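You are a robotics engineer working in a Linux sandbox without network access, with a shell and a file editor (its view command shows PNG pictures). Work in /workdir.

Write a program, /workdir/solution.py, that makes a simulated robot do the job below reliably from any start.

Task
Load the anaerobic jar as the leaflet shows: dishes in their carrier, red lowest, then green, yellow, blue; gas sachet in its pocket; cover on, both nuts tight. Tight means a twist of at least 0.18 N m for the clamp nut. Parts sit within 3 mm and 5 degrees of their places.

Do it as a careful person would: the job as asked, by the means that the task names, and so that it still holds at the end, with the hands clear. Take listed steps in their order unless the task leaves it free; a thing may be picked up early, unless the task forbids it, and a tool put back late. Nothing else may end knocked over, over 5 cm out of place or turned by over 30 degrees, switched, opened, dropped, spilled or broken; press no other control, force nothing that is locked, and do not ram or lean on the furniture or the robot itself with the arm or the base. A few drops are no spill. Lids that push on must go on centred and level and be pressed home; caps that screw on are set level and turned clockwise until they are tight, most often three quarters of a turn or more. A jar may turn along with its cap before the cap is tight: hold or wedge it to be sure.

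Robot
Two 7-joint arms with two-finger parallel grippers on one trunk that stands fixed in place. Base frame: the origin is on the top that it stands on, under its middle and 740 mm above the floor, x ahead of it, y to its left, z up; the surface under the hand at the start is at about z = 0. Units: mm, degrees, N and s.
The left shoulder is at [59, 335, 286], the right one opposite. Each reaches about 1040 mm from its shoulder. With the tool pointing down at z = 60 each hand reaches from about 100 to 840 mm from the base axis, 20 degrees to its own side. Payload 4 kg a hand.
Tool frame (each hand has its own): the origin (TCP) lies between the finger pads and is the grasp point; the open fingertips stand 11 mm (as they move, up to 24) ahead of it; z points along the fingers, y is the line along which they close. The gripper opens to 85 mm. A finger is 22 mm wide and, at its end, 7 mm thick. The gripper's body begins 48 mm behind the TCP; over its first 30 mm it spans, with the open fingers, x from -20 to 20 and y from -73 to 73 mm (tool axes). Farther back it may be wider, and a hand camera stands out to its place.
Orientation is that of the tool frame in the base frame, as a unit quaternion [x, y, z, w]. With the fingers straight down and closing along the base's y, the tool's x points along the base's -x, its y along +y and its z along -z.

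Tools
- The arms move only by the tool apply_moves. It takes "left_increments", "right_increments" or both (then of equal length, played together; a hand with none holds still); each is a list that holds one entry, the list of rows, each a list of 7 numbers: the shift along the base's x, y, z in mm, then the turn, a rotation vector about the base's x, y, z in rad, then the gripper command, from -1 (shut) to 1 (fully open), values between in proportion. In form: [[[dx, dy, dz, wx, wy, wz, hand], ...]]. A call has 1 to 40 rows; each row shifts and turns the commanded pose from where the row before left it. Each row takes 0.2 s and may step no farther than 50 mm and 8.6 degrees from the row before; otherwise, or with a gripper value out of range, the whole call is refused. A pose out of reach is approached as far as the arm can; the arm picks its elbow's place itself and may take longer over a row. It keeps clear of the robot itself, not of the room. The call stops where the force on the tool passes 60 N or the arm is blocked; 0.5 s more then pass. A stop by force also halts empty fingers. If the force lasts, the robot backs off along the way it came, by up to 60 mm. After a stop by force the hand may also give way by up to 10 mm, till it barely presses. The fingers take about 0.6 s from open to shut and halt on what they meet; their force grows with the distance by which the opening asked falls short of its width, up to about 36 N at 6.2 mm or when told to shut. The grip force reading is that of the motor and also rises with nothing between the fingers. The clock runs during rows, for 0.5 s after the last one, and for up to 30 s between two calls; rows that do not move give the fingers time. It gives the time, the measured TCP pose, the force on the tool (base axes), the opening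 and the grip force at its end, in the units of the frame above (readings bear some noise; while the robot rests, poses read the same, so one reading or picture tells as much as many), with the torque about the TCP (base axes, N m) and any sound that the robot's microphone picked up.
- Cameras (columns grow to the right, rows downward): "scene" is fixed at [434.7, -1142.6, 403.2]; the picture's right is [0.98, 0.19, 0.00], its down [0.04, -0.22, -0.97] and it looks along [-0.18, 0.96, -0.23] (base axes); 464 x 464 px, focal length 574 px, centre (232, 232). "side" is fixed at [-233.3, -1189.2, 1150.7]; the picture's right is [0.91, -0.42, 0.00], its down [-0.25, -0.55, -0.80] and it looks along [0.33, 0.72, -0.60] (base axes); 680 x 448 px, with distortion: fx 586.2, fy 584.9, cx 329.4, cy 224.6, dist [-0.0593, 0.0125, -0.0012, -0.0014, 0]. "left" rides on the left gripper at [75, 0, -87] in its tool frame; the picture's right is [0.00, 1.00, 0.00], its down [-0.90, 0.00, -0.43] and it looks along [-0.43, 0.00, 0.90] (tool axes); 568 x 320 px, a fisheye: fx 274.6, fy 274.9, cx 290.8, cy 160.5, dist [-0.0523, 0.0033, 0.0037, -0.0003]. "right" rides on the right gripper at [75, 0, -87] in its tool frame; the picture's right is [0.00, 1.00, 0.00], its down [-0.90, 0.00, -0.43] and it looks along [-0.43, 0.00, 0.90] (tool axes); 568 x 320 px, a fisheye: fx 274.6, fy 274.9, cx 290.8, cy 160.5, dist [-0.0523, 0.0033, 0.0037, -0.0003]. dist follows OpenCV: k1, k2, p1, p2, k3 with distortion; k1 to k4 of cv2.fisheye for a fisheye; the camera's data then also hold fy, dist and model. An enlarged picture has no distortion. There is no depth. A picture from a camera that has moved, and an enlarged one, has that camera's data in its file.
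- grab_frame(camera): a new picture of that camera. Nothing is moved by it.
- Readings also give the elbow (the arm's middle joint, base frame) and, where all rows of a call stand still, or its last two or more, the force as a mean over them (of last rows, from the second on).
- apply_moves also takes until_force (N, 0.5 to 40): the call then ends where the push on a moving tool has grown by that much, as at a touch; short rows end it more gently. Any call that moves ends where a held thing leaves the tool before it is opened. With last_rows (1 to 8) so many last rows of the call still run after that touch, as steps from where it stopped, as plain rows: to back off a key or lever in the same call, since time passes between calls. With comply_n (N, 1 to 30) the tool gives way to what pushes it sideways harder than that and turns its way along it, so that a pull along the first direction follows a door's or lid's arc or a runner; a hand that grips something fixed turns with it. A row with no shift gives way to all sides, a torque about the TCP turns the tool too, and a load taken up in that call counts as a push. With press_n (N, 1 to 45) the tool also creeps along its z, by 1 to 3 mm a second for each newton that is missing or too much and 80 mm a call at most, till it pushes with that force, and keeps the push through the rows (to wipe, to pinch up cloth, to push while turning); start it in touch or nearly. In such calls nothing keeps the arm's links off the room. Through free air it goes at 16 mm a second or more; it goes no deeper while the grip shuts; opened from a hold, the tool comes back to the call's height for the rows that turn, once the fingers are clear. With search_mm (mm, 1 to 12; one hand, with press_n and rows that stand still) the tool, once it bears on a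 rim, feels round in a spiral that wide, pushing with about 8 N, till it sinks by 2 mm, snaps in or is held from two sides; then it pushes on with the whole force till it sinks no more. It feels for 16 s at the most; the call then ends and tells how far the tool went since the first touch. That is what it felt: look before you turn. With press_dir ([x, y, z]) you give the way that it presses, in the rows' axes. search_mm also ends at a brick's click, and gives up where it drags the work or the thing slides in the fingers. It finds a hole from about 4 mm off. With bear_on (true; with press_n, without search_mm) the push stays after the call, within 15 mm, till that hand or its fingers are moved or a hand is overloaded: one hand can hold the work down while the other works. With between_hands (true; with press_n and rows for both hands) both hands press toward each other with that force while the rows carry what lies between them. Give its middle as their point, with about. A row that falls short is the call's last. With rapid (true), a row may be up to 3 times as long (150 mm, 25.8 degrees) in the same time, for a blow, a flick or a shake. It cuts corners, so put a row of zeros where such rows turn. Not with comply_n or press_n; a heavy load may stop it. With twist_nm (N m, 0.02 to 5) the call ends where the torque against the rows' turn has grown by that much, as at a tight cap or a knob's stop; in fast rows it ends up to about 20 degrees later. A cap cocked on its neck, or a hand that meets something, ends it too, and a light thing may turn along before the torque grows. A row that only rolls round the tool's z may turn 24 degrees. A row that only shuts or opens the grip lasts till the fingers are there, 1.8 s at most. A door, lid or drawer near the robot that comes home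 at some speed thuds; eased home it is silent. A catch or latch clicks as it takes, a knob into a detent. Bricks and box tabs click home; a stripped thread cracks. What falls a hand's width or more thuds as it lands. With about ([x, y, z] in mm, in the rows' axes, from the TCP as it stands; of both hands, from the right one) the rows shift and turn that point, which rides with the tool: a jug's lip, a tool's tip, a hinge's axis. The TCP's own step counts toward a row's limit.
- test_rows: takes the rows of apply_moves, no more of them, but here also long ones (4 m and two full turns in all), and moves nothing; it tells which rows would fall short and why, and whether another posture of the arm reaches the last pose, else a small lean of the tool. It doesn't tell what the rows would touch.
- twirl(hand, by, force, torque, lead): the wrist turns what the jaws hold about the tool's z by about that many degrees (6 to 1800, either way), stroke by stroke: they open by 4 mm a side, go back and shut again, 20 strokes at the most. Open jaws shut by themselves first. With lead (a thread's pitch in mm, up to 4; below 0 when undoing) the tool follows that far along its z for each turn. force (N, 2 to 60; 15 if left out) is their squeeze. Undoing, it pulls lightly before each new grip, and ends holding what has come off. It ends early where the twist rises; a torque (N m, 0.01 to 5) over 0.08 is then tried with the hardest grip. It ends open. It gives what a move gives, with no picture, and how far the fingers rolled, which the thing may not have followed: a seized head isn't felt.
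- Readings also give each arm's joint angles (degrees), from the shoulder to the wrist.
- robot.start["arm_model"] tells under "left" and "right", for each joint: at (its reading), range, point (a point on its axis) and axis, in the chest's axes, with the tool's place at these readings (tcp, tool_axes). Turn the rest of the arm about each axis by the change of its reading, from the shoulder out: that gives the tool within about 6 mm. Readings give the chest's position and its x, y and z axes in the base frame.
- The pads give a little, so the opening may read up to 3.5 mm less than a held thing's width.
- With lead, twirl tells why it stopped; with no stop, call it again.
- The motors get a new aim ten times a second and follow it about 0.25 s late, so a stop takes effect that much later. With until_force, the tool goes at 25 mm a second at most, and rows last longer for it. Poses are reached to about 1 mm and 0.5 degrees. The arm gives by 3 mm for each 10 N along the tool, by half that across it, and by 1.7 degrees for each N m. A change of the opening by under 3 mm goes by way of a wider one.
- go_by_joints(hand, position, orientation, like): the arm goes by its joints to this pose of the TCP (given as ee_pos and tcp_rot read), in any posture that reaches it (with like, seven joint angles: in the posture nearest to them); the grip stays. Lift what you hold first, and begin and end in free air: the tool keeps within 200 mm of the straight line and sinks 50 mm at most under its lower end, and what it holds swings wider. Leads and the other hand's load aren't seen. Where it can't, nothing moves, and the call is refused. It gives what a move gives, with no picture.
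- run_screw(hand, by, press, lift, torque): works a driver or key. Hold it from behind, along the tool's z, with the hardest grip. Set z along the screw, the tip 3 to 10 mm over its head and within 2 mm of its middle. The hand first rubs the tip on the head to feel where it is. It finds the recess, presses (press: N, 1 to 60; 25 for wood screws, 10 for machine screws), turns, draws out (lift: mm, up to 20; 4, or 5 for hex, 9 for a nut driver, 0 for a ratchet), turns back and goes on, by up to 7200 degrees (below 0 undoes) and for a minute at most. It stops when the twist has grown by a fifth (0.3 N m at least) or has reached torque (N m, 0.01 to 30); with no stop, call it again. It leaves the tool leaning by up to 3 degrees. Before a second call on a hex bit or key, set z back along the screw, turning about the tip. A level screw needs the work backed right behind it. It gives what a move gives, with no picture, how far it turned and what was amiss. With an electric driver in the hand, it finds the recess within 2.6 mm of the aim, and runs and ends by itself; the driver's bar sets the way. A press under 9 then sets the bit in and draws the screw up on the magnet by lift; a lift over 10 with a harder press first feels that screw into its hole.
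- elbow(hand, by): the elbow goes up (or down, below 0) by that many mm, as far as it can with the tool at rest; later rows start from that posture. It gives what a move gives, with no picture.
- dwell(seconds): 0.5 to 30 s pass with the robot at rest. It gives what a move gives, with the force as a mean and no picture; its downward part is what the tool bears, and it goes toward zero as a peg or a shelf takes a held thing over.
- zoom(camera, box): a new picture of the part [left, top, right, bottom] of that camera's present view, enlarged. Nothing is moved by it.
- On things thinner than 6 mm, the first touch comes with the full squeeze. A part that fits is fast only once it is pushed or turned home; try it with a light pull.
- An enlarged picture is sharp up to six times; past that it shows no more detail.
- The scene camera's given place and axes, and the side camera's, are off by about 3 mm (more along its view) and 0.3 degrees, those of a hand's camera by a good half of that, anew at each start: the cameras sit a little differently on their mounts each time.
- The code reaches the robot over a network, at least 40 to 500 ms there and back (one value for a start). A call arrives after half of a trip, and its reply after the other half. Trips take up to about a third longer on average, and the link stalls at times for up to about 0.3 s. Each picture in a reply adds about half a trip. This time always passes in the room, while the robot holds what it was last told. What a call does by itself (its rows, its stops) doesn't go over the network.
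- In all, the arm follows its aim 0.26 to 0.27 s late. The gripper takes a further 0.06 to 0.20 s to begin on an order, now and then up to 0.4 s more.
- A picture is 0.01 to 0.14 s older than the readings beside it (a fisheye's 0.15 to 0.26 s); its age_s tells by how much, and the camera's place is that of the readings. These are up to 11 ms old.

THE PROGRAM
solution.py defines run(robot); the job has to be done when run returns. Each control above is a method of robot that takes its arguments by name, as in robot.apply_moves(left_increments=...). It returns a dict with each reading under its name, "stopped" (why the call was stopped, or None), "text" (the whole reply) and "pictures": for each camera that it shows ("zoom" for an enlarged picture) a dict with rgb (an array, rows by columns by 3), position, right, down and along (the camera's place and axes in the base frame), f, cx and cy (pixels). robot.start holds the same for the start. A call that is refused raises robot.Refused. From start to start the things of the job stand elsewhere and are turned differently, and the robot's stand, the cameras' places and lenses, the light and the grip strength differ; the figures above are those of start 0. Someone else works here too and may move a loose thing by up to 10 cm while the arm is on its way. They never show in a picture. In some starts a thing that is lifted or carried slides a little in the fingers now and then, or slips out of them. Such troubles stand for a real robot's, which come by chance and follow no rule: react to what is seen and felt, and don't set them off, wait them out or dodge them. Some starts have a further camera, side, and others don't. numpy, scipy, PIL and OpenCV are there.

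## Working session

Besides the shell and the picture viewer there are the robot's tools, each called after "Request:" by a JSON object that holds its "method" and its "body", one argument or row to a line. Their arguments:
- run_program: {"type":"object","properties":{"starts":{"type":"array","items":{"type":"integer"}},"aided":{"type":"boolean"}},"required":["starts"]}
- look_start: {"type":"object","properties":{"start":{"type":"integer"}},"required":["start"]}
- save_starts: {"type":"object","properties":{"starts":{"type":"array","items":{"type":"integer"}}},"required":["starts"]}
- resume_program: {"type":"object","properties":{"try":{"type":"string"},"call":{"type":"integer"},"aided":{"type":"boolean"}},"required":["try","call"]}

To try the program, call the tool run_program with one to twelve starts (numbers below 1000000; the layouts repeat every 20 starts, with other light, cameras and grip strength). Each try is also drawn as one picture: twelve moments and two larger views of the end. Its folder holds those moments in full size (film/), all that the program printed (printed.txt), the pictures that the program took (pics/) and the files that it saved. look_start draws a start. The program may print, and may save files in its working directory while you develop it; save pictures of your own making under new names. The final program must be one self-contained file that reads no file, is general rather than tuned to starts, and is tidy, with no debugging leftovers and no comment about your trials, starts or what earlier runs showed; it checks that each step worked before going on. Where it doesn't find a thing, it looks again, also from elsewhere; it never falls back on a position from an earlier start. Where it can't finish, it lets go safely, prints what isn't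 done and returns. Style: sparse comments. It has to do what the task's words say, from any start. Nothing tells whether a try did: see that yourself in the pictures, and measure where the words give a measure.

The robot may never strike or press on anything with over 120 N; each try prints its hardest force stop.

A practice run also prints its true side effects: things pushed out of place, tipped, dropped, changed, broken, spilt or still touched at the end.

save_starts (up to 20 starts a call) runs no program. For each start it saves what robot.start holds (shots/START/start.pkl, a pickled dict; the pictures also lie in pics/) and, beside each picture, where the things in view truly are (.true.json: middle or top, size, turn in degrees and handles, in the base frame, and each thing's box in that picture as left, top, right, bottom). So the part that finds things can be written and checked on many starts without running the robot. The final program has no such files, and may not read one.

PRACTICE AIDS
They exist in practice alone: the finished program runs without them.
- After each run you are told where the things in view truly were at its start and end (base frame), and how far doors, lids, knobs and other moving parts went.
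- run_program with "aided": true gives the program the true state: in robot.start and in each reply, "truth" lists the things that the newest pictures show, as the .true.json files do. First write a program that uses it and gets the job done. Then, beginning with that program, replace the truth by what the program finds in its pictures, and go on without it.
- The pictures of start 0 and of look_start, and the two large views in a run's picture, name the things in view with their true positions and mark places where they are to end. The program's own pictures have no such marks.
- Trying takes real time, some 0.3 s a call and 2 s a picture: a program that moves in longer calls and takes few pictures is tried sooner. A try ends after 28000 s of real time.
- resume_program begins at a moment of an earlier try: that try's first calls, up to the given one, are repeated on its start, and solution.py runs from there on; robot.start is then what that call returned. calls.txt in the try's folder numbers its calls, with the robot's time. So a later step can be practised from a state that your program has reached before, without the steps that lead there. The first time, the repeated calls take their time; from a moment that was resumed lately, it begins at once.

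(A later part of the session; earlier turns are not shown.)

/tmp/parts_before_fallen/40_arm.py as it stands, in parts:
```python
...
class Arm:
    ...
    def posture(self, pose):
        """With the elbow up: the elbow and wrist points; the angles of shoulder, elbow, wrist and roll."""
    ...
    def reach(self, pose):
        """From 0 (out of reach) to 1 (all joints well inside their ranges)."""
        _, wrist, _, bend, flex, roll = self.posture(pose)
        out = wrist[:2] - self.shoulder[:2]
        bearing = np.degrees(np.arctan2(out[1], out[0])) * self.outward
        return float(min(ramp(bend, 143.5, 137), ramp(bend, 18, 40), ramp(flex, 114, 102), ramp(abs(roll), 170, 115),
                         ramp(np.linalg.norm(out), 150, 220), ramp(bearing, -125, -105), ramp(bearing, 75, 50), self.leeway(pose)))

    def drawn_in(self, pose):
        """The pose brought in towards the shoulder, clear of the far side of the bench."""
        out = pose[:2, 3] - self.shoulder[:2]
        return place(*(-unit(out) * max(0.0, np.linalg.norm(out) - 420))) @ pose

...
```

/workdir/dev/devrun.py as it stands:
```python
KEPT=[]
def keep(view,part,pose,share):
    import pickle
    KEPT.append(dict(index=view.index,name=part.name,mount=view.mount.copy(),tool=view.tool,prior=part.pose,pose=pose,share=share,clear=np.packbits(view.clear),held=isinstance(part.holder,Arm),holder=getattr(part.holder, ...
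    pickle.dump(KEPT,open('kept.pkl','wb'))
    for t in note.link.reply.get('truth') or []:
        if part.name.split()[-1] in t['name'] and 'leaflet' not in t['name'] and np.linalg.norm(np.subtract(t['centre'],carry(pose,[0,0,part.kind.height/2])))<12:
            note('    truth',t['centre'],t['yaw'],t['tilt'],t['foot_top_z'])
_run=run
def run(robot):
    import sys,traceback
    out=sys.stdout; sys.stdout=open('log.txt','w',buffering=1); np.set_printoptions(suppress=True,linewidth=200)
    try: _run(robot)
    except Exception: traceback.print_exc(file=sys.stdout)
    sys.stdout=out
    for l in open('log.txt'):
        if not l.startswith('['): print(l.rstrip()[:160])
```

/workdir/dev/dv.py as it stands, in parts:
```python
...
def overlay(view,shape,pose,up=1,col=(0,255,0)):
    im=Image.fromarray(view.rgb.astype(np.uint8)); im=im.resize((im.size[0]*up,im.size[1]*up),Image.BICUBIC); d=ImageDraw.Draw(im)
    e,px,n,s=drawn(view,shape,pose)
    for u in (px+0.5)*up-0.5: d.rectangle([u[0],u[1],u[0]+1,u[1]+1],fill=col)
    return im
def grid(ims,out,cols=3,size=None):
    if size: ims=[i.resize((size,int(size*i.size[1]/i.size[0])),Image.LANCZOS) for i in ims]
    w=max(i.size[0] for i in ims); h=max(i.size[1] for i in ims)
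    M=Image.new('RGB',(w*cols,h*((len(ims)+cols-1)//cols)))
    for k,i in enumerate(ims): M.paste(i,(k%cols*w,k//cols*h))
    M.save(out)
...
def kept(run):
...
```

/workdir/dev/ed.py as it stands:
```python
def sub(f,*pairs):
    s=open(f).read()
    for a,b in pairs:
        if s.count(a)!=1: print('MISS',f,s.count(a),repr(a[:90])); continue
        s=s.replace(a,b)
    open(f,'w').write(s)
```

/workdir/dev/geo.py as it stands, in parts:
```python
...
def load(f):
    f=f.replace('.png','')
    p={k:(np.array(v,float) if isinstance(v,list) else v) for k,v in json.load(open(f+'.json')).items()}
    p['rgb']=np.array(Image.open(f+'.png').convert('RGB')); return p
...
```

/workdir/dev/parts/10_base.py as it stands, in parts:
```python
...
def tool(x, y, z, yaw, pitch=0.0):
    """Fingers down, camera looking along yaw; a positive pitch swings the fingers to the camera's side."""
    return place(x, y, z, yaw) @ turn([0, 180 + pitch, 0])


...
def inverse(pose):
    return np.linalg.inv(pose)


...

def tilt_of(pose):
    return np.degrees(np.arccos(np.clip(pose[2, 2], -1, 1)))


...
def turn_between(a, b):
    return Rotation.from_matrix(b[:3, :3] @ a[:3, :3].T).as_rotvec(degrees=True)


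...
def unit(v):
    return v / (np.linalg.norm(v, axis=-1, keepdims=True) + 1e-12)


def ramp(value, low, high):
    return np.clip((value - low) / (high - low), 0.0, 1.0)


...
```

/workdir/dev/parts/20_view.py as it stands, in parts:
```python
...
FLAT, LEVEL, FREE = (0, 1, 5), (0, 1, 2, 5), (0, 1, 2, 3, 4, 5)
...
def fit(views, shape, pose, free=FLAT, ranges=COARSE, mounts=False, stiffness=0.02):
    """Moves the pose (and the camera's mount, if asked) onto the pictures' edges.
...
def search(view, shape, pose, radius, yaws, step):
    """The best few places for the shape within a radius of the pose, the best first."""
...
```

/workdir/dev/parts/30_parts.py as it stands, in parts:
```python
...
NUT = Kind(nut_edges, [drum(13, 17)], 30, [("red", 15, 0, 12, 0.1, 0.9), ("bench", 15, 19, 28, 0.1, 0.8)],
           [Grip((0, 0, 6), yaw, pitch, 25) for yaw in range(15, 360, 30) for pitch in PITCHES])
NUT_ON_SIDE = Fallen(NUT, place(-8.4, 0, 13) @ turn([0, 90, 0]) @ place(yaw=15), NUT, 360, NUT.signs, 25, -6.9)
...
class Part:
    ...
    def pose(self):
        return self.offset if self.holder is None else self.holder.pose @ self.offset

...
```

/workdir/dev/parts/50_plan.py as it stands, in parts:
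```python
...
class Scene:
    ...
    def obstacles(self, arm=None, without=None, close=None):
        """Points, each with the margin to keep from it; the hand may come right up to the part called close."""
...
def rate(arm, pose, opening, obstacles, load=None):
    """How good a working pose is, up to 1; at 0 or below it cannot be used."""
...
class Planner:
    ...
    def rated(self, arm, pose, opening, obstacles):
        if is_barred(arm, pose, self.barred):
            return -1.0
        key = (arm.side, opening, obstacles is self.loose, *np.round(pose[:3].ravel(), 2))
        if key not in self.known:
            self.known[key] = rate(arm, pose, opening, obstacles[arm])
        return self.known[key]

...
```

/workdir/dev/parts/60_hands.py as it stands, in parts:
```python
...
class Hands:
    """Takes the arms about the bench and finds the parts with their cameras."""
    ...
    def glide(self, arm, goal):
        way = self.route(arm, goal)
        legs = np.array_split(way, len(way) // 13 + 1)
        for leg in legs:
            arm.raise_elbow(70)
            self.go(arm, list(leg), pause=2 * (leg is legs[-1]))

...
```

View /workdir/runs/026_start3/film.png

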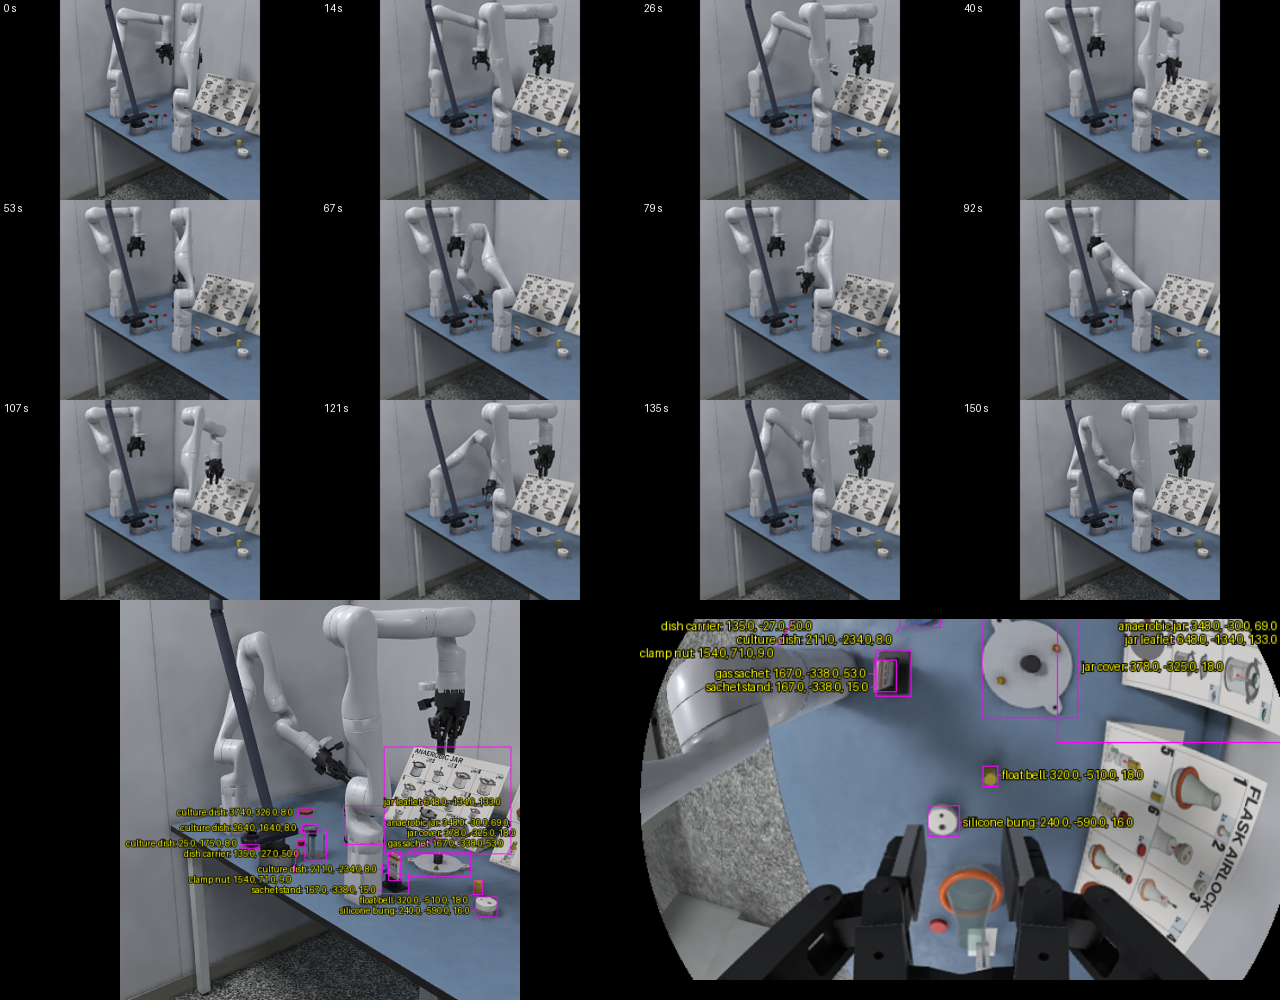

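```bash
cd /workdir/dev; cat > t9.py <<'E'
from dv import *
class R:
    start=pickle.load(open('/workdir/shots/3/start.pkl','rb'))
H=Hands(R()); L=H.arms[0]
def ab(pose):
    e,w,lean,bend,flex,roll=L.posture(pose); f=unit(w-e); d=w-L.shoulder; ac=unit(np.array([-d[1],d[0],0])); h=np.cross(f,pose[:3,2])
    return h@ac, pose[:3,2]@ac, L.reach(pose)
for out in (250,350,450,550,650):
  for z in (28,170):
    print('out',out,'z',z)
    for p in (0,14,28,35,55):
        print('   p',p,' | '.join('%5.2f %5.2f %3.1f'%ab(tool(59+out,335,z,y,-p) if y>90 else tool(59+out,335,z,y,-p)) for y in ((180,135,90,45,0) if p else (180,))))
E
python3 t9.py; head -c 1500 ../runs/026_start3/calls.txt
```

```text
out 250 z 28
   p 0  0.12  0.00 0.1
   p 14  0.49  0.00 1.0 |  0.41  0.14 1.0 |  0.17  0.23 0.3 | -0.19  0.21 0.0 | -0.41 -0.01 0.0
   p 28  0.75  0.01 1.0 |  0.64  0.23 1.0 |  0.30  0.41 1.0 | -0.39  0.46 0.0 | -0.94 -0.02 0.0
   p 35  0.84  0.01 1.0 |  0.73  0.26 1.0 |  0.37  0.47 1.0 | -0.39  0.57 0.0 | -0.78 -0.04 0.0
   p 55  0.99  0.01 1.0 |  0.90  0.32 1.0 |  0.58  0.58 1.0 | -0.12  0.75 0.0 | -0.59 -0.61 0.0
out 250 z 170
   p 0  0.70  0.00 1.0
   p 14  0.85  0.00 1.0 |  0.81  0.14 1.0 |  0.70  0.23 1.0 |  0.55  0.21 0.6 |  0.46 -0.01 0.0
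   p 28  0.95  0.01 1.0 |  0.89  0.23 1.0 |  0.71  0.41 1.0 |  0.41  0.46 0.0 |  0.13 -0.02 0.0
   p 35  0.98  0.01 1.0 |  0.92  0.26 1.0 |  0.72  0.47 1.0 |  0.36  0.57 0.0 | -0.11 -0.04 0.0
   p 55  0.99  0.01 1.0 |  0.95  0.32 1.0 |  0.75  0.58 1.0 |  0.32  0.75 0.0 |  0.48 -0.61 0.0
out 350 z 28
   p 0  0.35  0.00 1.0
   p 14  0.67  0.00 1.0 |  0.60  0.15 1.0 |  0.37  0.24 1.0 |  0.07  0.20 1.0 | -0.10 -0.00 0.0
   p 28  0.88  0.00 1.0 |  0.78  0.25 1.0 |  0.44  0.44 1.0 | -0.18  0.43 0.0 | -0.64 -0.01 0.0
   p 35  0.95  0.01 1.0 |  0.85  0.29 1.0 |  0.48  0.51 1.0 | -0.25  0.55 0.0 | -0.89 -0.02 0.0
   p 55  0.99  0.01 1.0 |  0.93  0.37 1.0 |  0.60  0.67 1.0 | -0.21  0.82 0.1 | -0.53 -0.04 0.0
out 350 z 170
   p 0  0.74  0.00 1.0
   p 14  0.91  0.00 1.0 |  0.86  0.15 1.0 |  0.74  0.24 1.0 |  0.57  0.20 1.0 |  0.48 -0.00 0.0
   p 28  0.99  0.00 1.0 |  0.93  0.25 1.0 |  0.73  0.44 1.0 |  0.36  0.43 1.0 |  0.10 -0.01 0.0
   p 35  1.00  0.01 1.0 |  0.94  0.29 1.0 |  0.72  0.51 1.0 |  0.27  0.55 1.0 | -0.15 -0.02 0.0
   p 55  0.94  0.01 0.3 |  0.92  0.37 1.0 |  0.71  0.67 1.0 |  0.10  0.82 0.0 | -1.00 -0.04 0.0
out 450 z 28
   p 0  0.54  0.00 1.0
   p 14  0.82  0.00 1.0 |  0.75  0.15 1.0 |  0.55  0.24 1.0 |  0.28  0.19 1.0 |  0.14 -0.00 0.0
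   p 28  0.97  0.00 1.0 |  0.89  0.27 1.0 |  0.57  0.45 1.0 |  0.02  0.41 1.0 | -0.36 -0.01 0.0
   p 35  1.00  0.00 1.0 |  0.92  0.31 1.0 |  0.59  0.54 1.0 | -0.09  0.52 0.1 | -0.61 -0.01 0.0
   p 55  0.87  0.01 0.0 |  0.89  0.40 1.0 |  0.61  0.72 1.0 | -0.23  0.80 0.0 | -1.00 -0.02 0.0
out 450 z 170
   p 0  0.82  0.00 1.0
   p 14  0.96  0.00 1.0 |  0.93  0.15 1.0 |  0.81  0.24 1.0 |  0.64  0.19 1.0 |  0.55 -0.00 0.0
   p 28  1.00  0.00 1.0 |  0.96  0.27 1.0 |  0.77  0.45 1.0 |  0.41  0.41 1.0 |  0.17 -0.01 0.0
   p 35  0.97  0.00 0.9 |  0.95  0.31 1.0 |  0.75  0.54 1.0 |  0.30  0.52 1.0 | -0.07 -0.01 0.0
   p 55  0.75  0.01 0.0 |  0.83  0.40 0.1 |  0.68  0.72 1.0 |  0.02  0.80 1.0 | -0.81 -0.02 0.0
out 550 z 28
   p 0  0.72  0.00 1.0
   p 14  0.94  0.00 1.0 |  0.89  0.16 1.0 |  0.71  0.24 1.0 |  0.48  0.19 1.0 |  0.36 -0.00 0.0
   p 28  0.99  0.00 0.9 |  0.95  0.28 1.0 |  0.70  0.45 1.0 |  0.21  0.40 1.0 | -0.11 -0.01 0.0
   p 35  0.91  0.00 0.0 |  0.94  0.33 1.0 |  0.69  0.55 1.0 |  0.08  0.50 1.0 | -0.36 -0.01 0.0
   p 55  0.65  0.01 0.0 |  0.64  0.43 0.0 |  0.64  0.75 1.0 | -0.17  0.77 0.0 | -0.91 -0.01 0.0
out 550 z 170
   p 0  0.91  0.00 1.0
   p 14  1.00  0.00 1.0 |  0.98  0.16 1.0 |  0.89  0.24 1.0 |  0.74  0.19 0.9 |  0.66 -0.00 0.0
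   p 28  0.91  0.00 0.0 |  0.95  0.28 1.0 |  0.83  0.45 1.0 |  0.51  0.40 1.0 |  0.29 -0.01 0.0
   p 35  0.70  0.00 0.0 |  0.89  0.33 0.4 |  0.80  0.55 1.0 |  0.38  0.50 1.0 |  0.07 -0.01 0.0
   p 55  0.51  0.01 0.0 |  0.51  0.43 0.0 |  0.66  0.75 1.0 |  0.04  0.77 1.0 | -0.63 -0.01 0.0
out 650 z 28
   p 0  0.88  0.00 1.0
   p 14  0.99  0.00 0.1 |  0.98  0.16 0.7 |  0.87  0.24 1.0 |  0.67  0.18 0.9 |  0.57 -0.00 0.0
   p 28  0.87  0.00 0.0 |  0.88  0.29 0.0 |  0.82  0.46 1.0 |  0.40  0.39 1.0 |  0.13 -0.00 0.0
   p 35  0.82  0.00 0.0 |  0.82  0.34 0.0 |  0.79  0.55 1.0 |  0.27  0.49 1.0 | -0.11 -0.01 0.0
   p 55  0.64  0.00 0.0 |  0.64  0.45 0.0 |  0.64  0.76 0.8 | -0.07  0.74 0.3 | -0.73 -0.01 0.0
out 650 z 170
   p 0  0.98  0.00 1.0
   p 14  0.88  0.00 0.0 |  0.95  0.16 0.0 |  0.96  0.24 1.0 |  0.86  0.18 0.8 |  0.79 -0.00 0.0
   p 28  0.77  0.00 0.0 |  0.79  0.29 0.0 |  0.88  0.46 1.0 |  0.64  0.39 1.0 |  0.45 -0.00 0.0
   p 35  0.71  0.00 0.0 |  0.73  0.34 0.0 |  0.83  0.55 1.0 |  0.50  0.49 1.0 |  0.23 -0.01 0.0
   p 55  0.52  0.00 0.0 |  0.52  0.45 0.0 |  0.63  0.76 0.9 |  0.12  0.74 1.0 | -0.46 -0.01 0.0
1 1.7 s apply_moves
2 3.4 s apply_moves
3 7.2 s go_by_joints
4 10.0 s go_by_joints
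5 10.4 s test_rows
6 13.5 s apply_moves
7 16.9 s apply_moves
8 17.2 s zoom
9 17.9 s test_rows
10 20.4 s apply_moves
11 23.0 s apply_moves
12 23.3 s zoom
13 24.0 s test_rows
14 26.4 s apply_moves
15 29.0 s apply_moves
16 29.3 s zoom
17 30.1 s test_rows
18 33.1 s apply_moves
19 36.4 s apply_moves
20 36.8 s test_rows
21 39.8 s apply_moves
22 43.3 s apply_moves
23 43.6 s zoom
24 44.3 s test_rows
25 46.7 s apply_moves
26 49.4 s apply_moves
27 49.7 s zoom
28 50.4 s test_rows
29 52.9 s apply_moves
30 55.7 s apply_moves
31 56.0 s zoom
32 57.2 s test_rows
33 59.9 s apply_moves
34 62.7 s apply_moves
35 66.8 s apply_moves
36 67.1 s zoom
37 68.6 s apply_moves
38 70.3 s apply_moves
39 71.8 s apply_moves
40 73.3 s apply_moves
41 74.5 s apply_moves
42 74.8 s test_rows
43 79.1 s apply_moves
44 83.8 s apply_moves
45 84.0 s zoom
46 86.5 s apply_moves
47 88.1 s apply_moves
48 90.3 s apply_moves
49 91.5 s apply_moves
50 93.2 s apply_moves
51 93.5 s test_rows
52 95.3 s elbow
53 99.8 s apply_moves
54 100.1 s zoom
55 101.2 s test_rows
56 103.0 s elbow
57 106.8 s apply_moves
58 110.9 s apply_moves
59 111.2 s test_rows
60 112.7 s elbow
61 116.4 s apply_moves
62 121.0 s apply_moves
63 121.4 s zoom
64 122.9 s apply_moves
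65 124.5 s apply_moves
66 126.0 s apply_moves
67 127.9 s apply_moves
68 129.2 s apply_moves
69 129.5 s test_rows
70 131.2 s elbow
71 135.2 s apply_moves
72 138.0 s apply_moves
73 140.4 s apply_moves
74 1
```

```bash
cd /workdir; python3 - <<'E'
import glob,re
rows=[]
for f in sorted(glob.glob('runs/0[12]*/log.txt')):
    for l in open(f):
        m=re.search(r'(left|right) at \[(.*?)\] elbow off \[(.*?)\] y (\S+) roll (\S+)',l)
        if m: rows.append((m[1],[float(x) for x in m[2].split(',')],[float(x) for x in m[3].split(',')],float(m[4]),float(m[5]),f[5:16]))
for side,s in (('left',1),('right',-1)):
    R=sorted([r for r in rows if r[0]==side],key=lambda r:-s*r[3])
    print(side,len(R)); seen=set()
    for r in R:
        k=(round(r[1][0],-1),round(r[1][1],-1),round(r[1][3],-1))
        if k in seen: continue
        seen.add(k); print('  ',r)
        if len(seen)>11: break
E
grep -l "blocked" runs/*/log.txt
```

```text
left 277
   ('left', [339.7, 396.4, 174.0, 90.81, 0.16], [-13.0, 112.0, -19.0], 456.3, -103.0, '021_start46')
   ('left', [243.4, 328.2, 400.6, 90.16, 0.47], [23.0, 112.0, -11.0], 442.6, -90.0, '022_start57')
   ('left', [158.3, 445.3, 72.1, -129.98, 28.12], [77.0, -59.0, -19.0], 434.1, 0.0, '021_start46')
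   ('left', [447.1, 398.2, 175.2, -150.09, 0.26], [-11.0, 48.0, -3.0], 403.7, 20.0, '022_start49')
   ('left', [434.6, 399.9, 69.3, -150.45, 0.23], [-5.0, 25.0, -2.0], 394.7, 19.0, '022_start49')
   ('left', [521.0, 394.6, 68.4, 89.84, 0.26], [-3.0, 28.0, -3.0], 394.1, -98.0, '022_start57')
   ('left', [358.6, 313.2, 68.2, 90.16, 0.16], [8.0, 71.0, -9.0], 391.7, -87.0, '022_start49')
   ('left', [342.2, 341.2, 139.3, 90.81, 0.57], [0.0, 56.0, -4.0], 389.8, -92.0, '021_start46')
   ('left', [289.8, 329.3, 400.0, 90.16, 0.41], [6.0, 50.0, -3.0], 380.1, -90.0, '025_start3/')
   ('left', [368.1, 320.1, 66.3, -179.78, 28.02], [6.0, 47.0, -3.0], 371.6, 1.0, '022_start49')
   ('left', [436.4, 436.0, 171.3, -90.16, 0.49], [1.0, 1.0, -1.0], 370.8, 74.0, '021_start46')
   ('left', [379.7, 366.0, 70.4, 90.16, 0.36], [-4.0, 20.0, -1.0], 370.8, -96.0, '021_start47')
right 168
   ('right', [246.6, -329.9, 400.3, -90.08, 0.16], [13.0, -83.0, -4.0], -412.5, 90.0, '022_start49')
   ('right', [244.2, -330.8, 401.2, -90.16, 0.16], [6.0, -61.0, -3.0], -391.3, 90.0, '021_start47')
   ('right', [476.9, -328.8, 219.8, 120.0, 0.36], [1.0, -22.0, -3.0], -351.7, -60.0, '022_start57')
   ('right', [284.0, -204.0, 156.8, 176.68, 0.26], [23.0, -38.0, -3.0], -342.4, -32.0, '021_start46')
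   ('right', [247.2, -337.7, 174.1, 179.77, 0.36], [0.0, -13.0, 1.0], -341.7, 2.0, '025_start3/')
   ('right', [290.0, -330.0, 399.1, -89.92, 0.16], [-3.0, -10.0, -1.0], -339.7, 90.0, '019_start44')
   ('right', [375.6, -296.1, 218.7, -86.11, 0.16], [3.0, -16.0, 0.0], -339.7, 87.0, '024_start3/')
   ('right', [375.6, -323.6, 83.0, -146.65, 0.57], [1.0, -13.0, -0.0], -339.6, 33.0, '024_start3/')
   ('right', [336.1, -350.7, 400.3, -179.89, 0.41], [1.0, -11.0, 3.0], -338.2, 4.0, '022_start57')
   ('right', [333.9, -350.0, 400.8, 179.89, 0.36], [-2.0, -11.0, 0.0], -338.0, 4.0, '021_start47')
   ('right', [355.6, -249.3, 399.3, 90.16, 0.26], [-1.0, -5.0, 1.0], -337.7, -105.0, '021_start47')
   ('right', [354.5, -248.5, 400.4, 90.32, 0.47], [-1.0, -5.0, 3.0], -337.2, -105.0, '021_start46')
runs/018_start43/log.txt
runs/026_start3/log.txt
```

```bash
cd /workdir/dev; python3 - <<'E'
from ed import sub
sub('parts/10_base.py',
('''def tilt_of(pose):
    return np.degrees(np.arccos(np.clip(pose[2, 2], -1, 1)))
''','''def tilt_of(pose):  #dev
    return np.degrees(np.arccos(np.clip(pose[2, 2], -1, 1)))  #dev


def is_steep(pose):
    """Whether a pose of the tool leans by more than 30 degrees."""
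    return pose[2, 2] > -np.cos(np.radians(30))
'''))
sub('parts/40_arm.py',
('''    def drawn_in(self, pose):''','''    def poise(self, pose):
        """For a steep pose, from 0 (the wrist would flip, or the elbow swing out towards the room) to 1."""
        elbow, wrist = self.posture(pose)[:2]
        across = unit(np.cross([0, 0, 1], wrist - self.shoulder))
        inward = np.cross(unit(wrist - elbow), pose[:3, 2]) @ across
        return min(ramp(inward, 0.2, 0.5), ramp(pose[:3, 2] @ across * self.outward, -0.3, 0.0))

    def drawn_in(self, pose):'''))
sub('parts/50_plan.py',
('''            self.known[key] = rate(arm, pose, opening, obstacles[arm])
''','''            poise = arm.poise(pose) if is_steep(pose) else 1.0
            self.known[key] = min(rate(arm, pose, opening, obstacles[arm]), 0.4 + 0.6 * poise) if poise else -1.0
'''))
sub('parts/60_hands.py',
("        legs = np.array_split(way, len(way) // 13 + 1)\n","        legs = np.array_split(way, len(way) // (6 if any(map(is_steep, way)) else 13) + 1)\n"))
E
cat > t10.py <<'E'
from dv import *
K=[k for k in kept('026_start3') if k['index'] in (7,8,9,10)]
for k,kind in zip(K,(NUT,NUT_ON_SIDE,NUT_ON_SIDE,NUT_ON_SIDE)): k['pose']=k['pose']@kind.lie
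for k in K[2:]:
    for fr in (FLAT,FREE):
        p,s=fit([k['view']],NUT.edges,k['pose'],FREE if fr is FREE else (0,1,2,3)); print(k['index'],s,(inverse(k['pose'])@p)[:3,3],turn_between(np.eye(4),inverse(k['pose'])@p))
ims=[overlay(k['view'],NUT.edges,k['pose'],2) for k in K]
ims=[im.crop((im.size[0]//2-300,im.size[1]//2-300,im.size[0]//2+300,im.size[1]//2+300)) for im in ims]
grid(ims,'../pics/m.png',2)
E
python3 t10.py
```

```text
9 0.6437485767016909 [-1.86  0.34 -0.23] [ 0.28  0.   -0.  ]
9 0.617145606939922 [ 5.75 -0.89  1.04] [-0.69 -4.23 -2.69]
10 0.6819320964818829 [ 0.51 -0.27  0.7 ] [-1.7  0.  -0. ]
10 0.8569842531432822 [ 0.88 -0.26  1.03] [-1.19 -1.5   7.82]
```

View /workdir/pics/m.png

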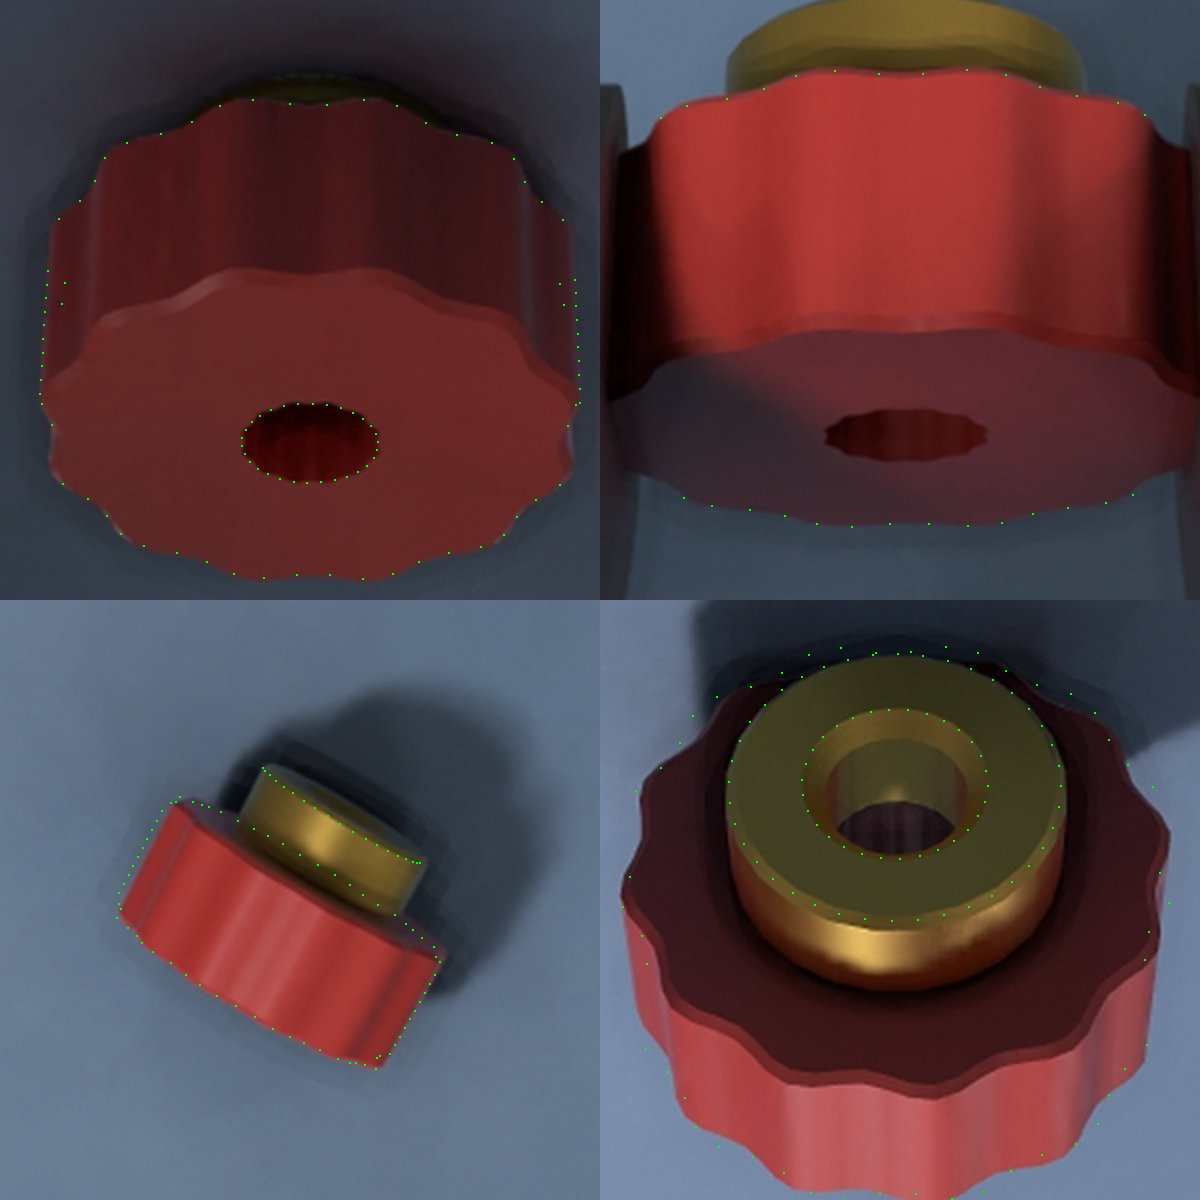

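```bash
cd /workdir/dev; ls -la . parts; wc -l parts/*.py; cat build_dev.sh; ls /workdir /workdir/runs
```

```text
.:
total 180
drwxr-xr-x 3 agent agent 4096 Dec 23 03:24 .
drwxr-xr-x 8 agent agent 4096 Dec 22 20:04 ..
-rw-r--r-- 1 agent agent 2061 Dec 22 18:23 base0.py
-rwxr-xr-x 1 agent agent  112 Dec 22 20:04 build_dev.sh
-rw-r--r-- 1 agent agent   31 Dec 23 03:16 caps.py
-rw-r--r-- 1 agent agent 2225 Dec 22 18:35 collect.py
-rw-r--r-- 1 agent agent  560 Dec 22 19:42 collect2.py
-rw-r--r-- 1 agent agent  976 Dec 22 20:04 devrun.py
-rw-r--r-- 1 agent agent 2569 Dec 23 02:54 drop_test.py
-rw-r--r-- 1 agent agent 7317 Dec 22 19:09 dv.py
-rw-r--r-- 1 agent agent  188 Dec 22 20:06 ed.py
-rw-r--r-- 1 agent agent 1055 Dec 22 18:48 f1.py
-rw-r--r-- 1 agent agent 1955 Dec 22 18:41 g1.py
-rw-r--r-- 1 agent agent 3179 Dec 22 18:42 g2.py
-rw-r--r-- 1 agent agent  732 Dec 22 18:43 g3.py
-rw-r--r-- 1 agent agent 2844 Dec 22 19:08 g4.py
-rw-r--r-- 1 agent agent 2582 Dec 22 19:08 g5.py
-rw-r--r-- 1 agent agent 1745 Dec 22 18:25 geo.py
-rw-r--r-- 1 agent agent  276 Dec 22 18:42 m0.pkl
-rw-r--r-- 1 agent agent 1362 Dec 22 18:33 mktruth.py
-rw-r--r-- 1 agent agent 7425 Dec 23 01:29 mock.py
-rw-r--r-- 1 agent agent  693 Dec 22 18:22 mont.py
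-rw-r--r-- 1 agent agent 1802 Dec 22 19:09 nut_test.py
-rw-r--r-- 1 agent agent 1946 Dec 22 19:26 nut_test2.py
-rw-r--r-- 1 agent agent 2269 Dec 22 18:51 p1.py
drwxr-xr-x 2 agent agent 4096 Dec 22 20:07 parts
-rw-r--r-- 1 agent agent 2121 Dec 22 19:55 s1.py
-rw-r--r-- 1 agent agent  141 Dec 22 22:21 skip_dishes.py
-rw-r--r-- 1 agent agent 1840 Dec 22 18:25 t1.py
-rw-r--r-- 1 agent agent  582 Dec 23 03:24 t10.py
-rw-r--r-- 1 agent agent  846 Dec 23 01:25 t2.py
-rw-r--r-- 1 agent agent  490 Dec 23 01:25 t3.py
-rw-r--r-- 1 agent agent 1359 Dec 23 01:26 t4.py
-rw-r--r-- 1 agent agent 1706 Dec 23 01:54 t5.py
-rw-r--r-- 1 agent agent  929 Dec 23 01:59 t6.py
-rw-r--r-- 1 agent agent 1068 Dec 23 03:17 t7.py
-rw-r--r-- 1 agent agent  952 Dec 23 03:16 t8.py
-rw-r--r-- 1 agent agent  588 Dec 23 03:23 t9.py
-rw-r--r-- 1 agent agent  499 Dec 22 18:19 tab.py
-rw-r--r-- 1 agent agent 2287 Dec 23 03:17 tip_test.py
-rw-r--r-- 1 agent agent 7694 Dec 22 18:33 truth.json
-rw-r--r-- 1 agent agent 2182 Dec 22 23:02 two_test.py

parts:
total 116
drwxr-xr-x 2 agent agent  4096 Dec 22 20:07 .
drwxr-xr-x 3 agent agent  4096 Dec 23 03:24 ..
-rw-r--r-- 1 agent agent  2542 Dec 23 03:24 10_base.py
-rw-r--r-- 1 agent agent 12311 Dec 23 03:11 20_view.py
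-rw-r--r-- 1 agent agent 11725 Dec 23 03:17 30_parts.py
-rw-r--r-- 1 agent agent 10002 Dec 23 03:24 40_arm.py
-rw-r--r-- 1 agent agent  5021 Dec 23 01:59 45_survey.py
-rw-r--r-- 1 agent agent 12631 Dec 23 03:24 50_plan.py
-rw-r--r-- 1 agent agent 16076 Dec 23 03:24 60_hands.py
-rw-r--r-- 1 agent agent 23566 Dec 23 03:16 70_job.py
   94 parts/10_base.py
  251 parts/20_view.py
  223 parts/30_parts.py
  200 parts/40_arm.py
   85 parts/45_survey.py
  232 parts/50_plan.py
  287 parts/60_hands.py
  474 parts/70_job.py
 1846 total
#!/bin/bash
cd /workdir/dev
cat parts/*.py devrun.py "$@" > ../solution.py
python3 -m py_compile ../solution.py
/workdir:
__pycache__
dev
pics
runs
shots
solution.py
start0

/workdir/runs:
002_start0
003_start0
004_start0
005_start0
006_start0
007_start0
007_start14
008_start0
008_start14
009_start3
010_start3
011_start3
012_start3
013_start20
013_start21
013_start22
013_start23
013_start25
013_start26
013_start27
013_start32
013_start33
013_start34
014_start15
015_start41
016_start42
017_start42
018_start43
019_start44
020_start45
021_start46
021_start47
022_start49
022_start57
023_start3
024_start3
025_start3
026_start3
```

```bash
cd /workdir/dev; cat parts/0*.py parts/1*.py
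```

```text
"""Loads the anaerobic jar: dishes into the carrier, carrier and sachet into the jar, cover, nuts.

Units are mm, degrees and N. Poses are 4 x 4 matrices; a part's origin is the middle of its foot.
"""
import contextlib
import copy
import functools
import itertools

import cv2
import numpy as np
from scipy import ndimage
from scipy.spatial import cKDTree
from scipy.spatial.transform import Rotation


class Trouble(Exception):
    """A step did not work and may be tried again."""


class Cramped(Trouble):
    """No pose of the hands is left for a step."""


def place(x=0.0, y=0.0, z=0.0, yaw=0.0):
    c, s = np.cos(np.radians(yaw)), np.sin(np.radians(yaw))
    return np.array([[c, -s, 0, x], [s, c, 0, y], [0, 0, 1, z], [0, 0, 0, 1.0]])


def turn(vector):
    pose = np.eye(4)
    pose[:3, :3] = Rotation.from_rotvec(vector, degrees=True).as_matrix()
    return pose


def tool(x, y, z, yaw, pitch=0.0):
    """Fingers down, camera looking along yaw; a positive pitch swings the fingers to the camera's side."""
    return place(x, y, z, yaw) @ turn([0, 180 + pitch, 0])


def raised(pose, by):
    return place(z=by) @ pose


def at_height(pose, z):
    return raised(pose, z - pose[2, 3])


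def carry(pose, points):
    return np.asarray(points, float) @ pose[:3, :3].T + pose[:3, 3]


def inverse(pose):
    return np.linalg.inv(pose)


def yaw_of(pose):
    return np.degrees(np.arctan2(-pose[0, 1], pose[1, 1]))


def tilt_of(pose):  #dev
    return np.degrees(np.arccos(np.clip(pose[2, 2], -1, 1)))  #dev


def is_steep(pose):
    """Whether a pose of the tool leans by more than 30 degrees."""
    return pose[2, 2] > -np.cos(np.radians(30))


def wrap(angle, period=360.0):
    return (angle + period / 2) % period - period / 2


def turn_between(a, b):
    return Rotation.from_matrix(b[:3, :3] @ a[:3, :3].T).as_rotvec(degrees=True)


def apart(a, b):
    return float(np.linalg.norm(a[:2, 3] - b[:2, 3]))


def unit(v):
    return v / (np.linalg.norm(v, axis=-1, keepdims=True) + 1e-12)


def ramp(value, low, high):
    return np.clip((value - low) / (high - low), 0.0, 1.0)


def note(*words):  #dev
    link = getattr(note, "link", None)  #dev
    text = " ".join(str(np.round(np.r_[w[:3, 3], yaw_of(w), min(tilt_of(w), 180 - tilt_of(w))], 2).tolist()) if getattr(w, "shape", 0) == (4, 4)  #dev
                    else str(np.round(w, 2).tolist()) if isinstance(w, (np.ndarray, float)) else str(w) for w in words)  #dev
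    print(f"[{getattr(link, 'count', 0)} {link.state['time']:.0f}s]" if link else "", text)  #devcat: 'parts/0*.py': No such file or directory
```

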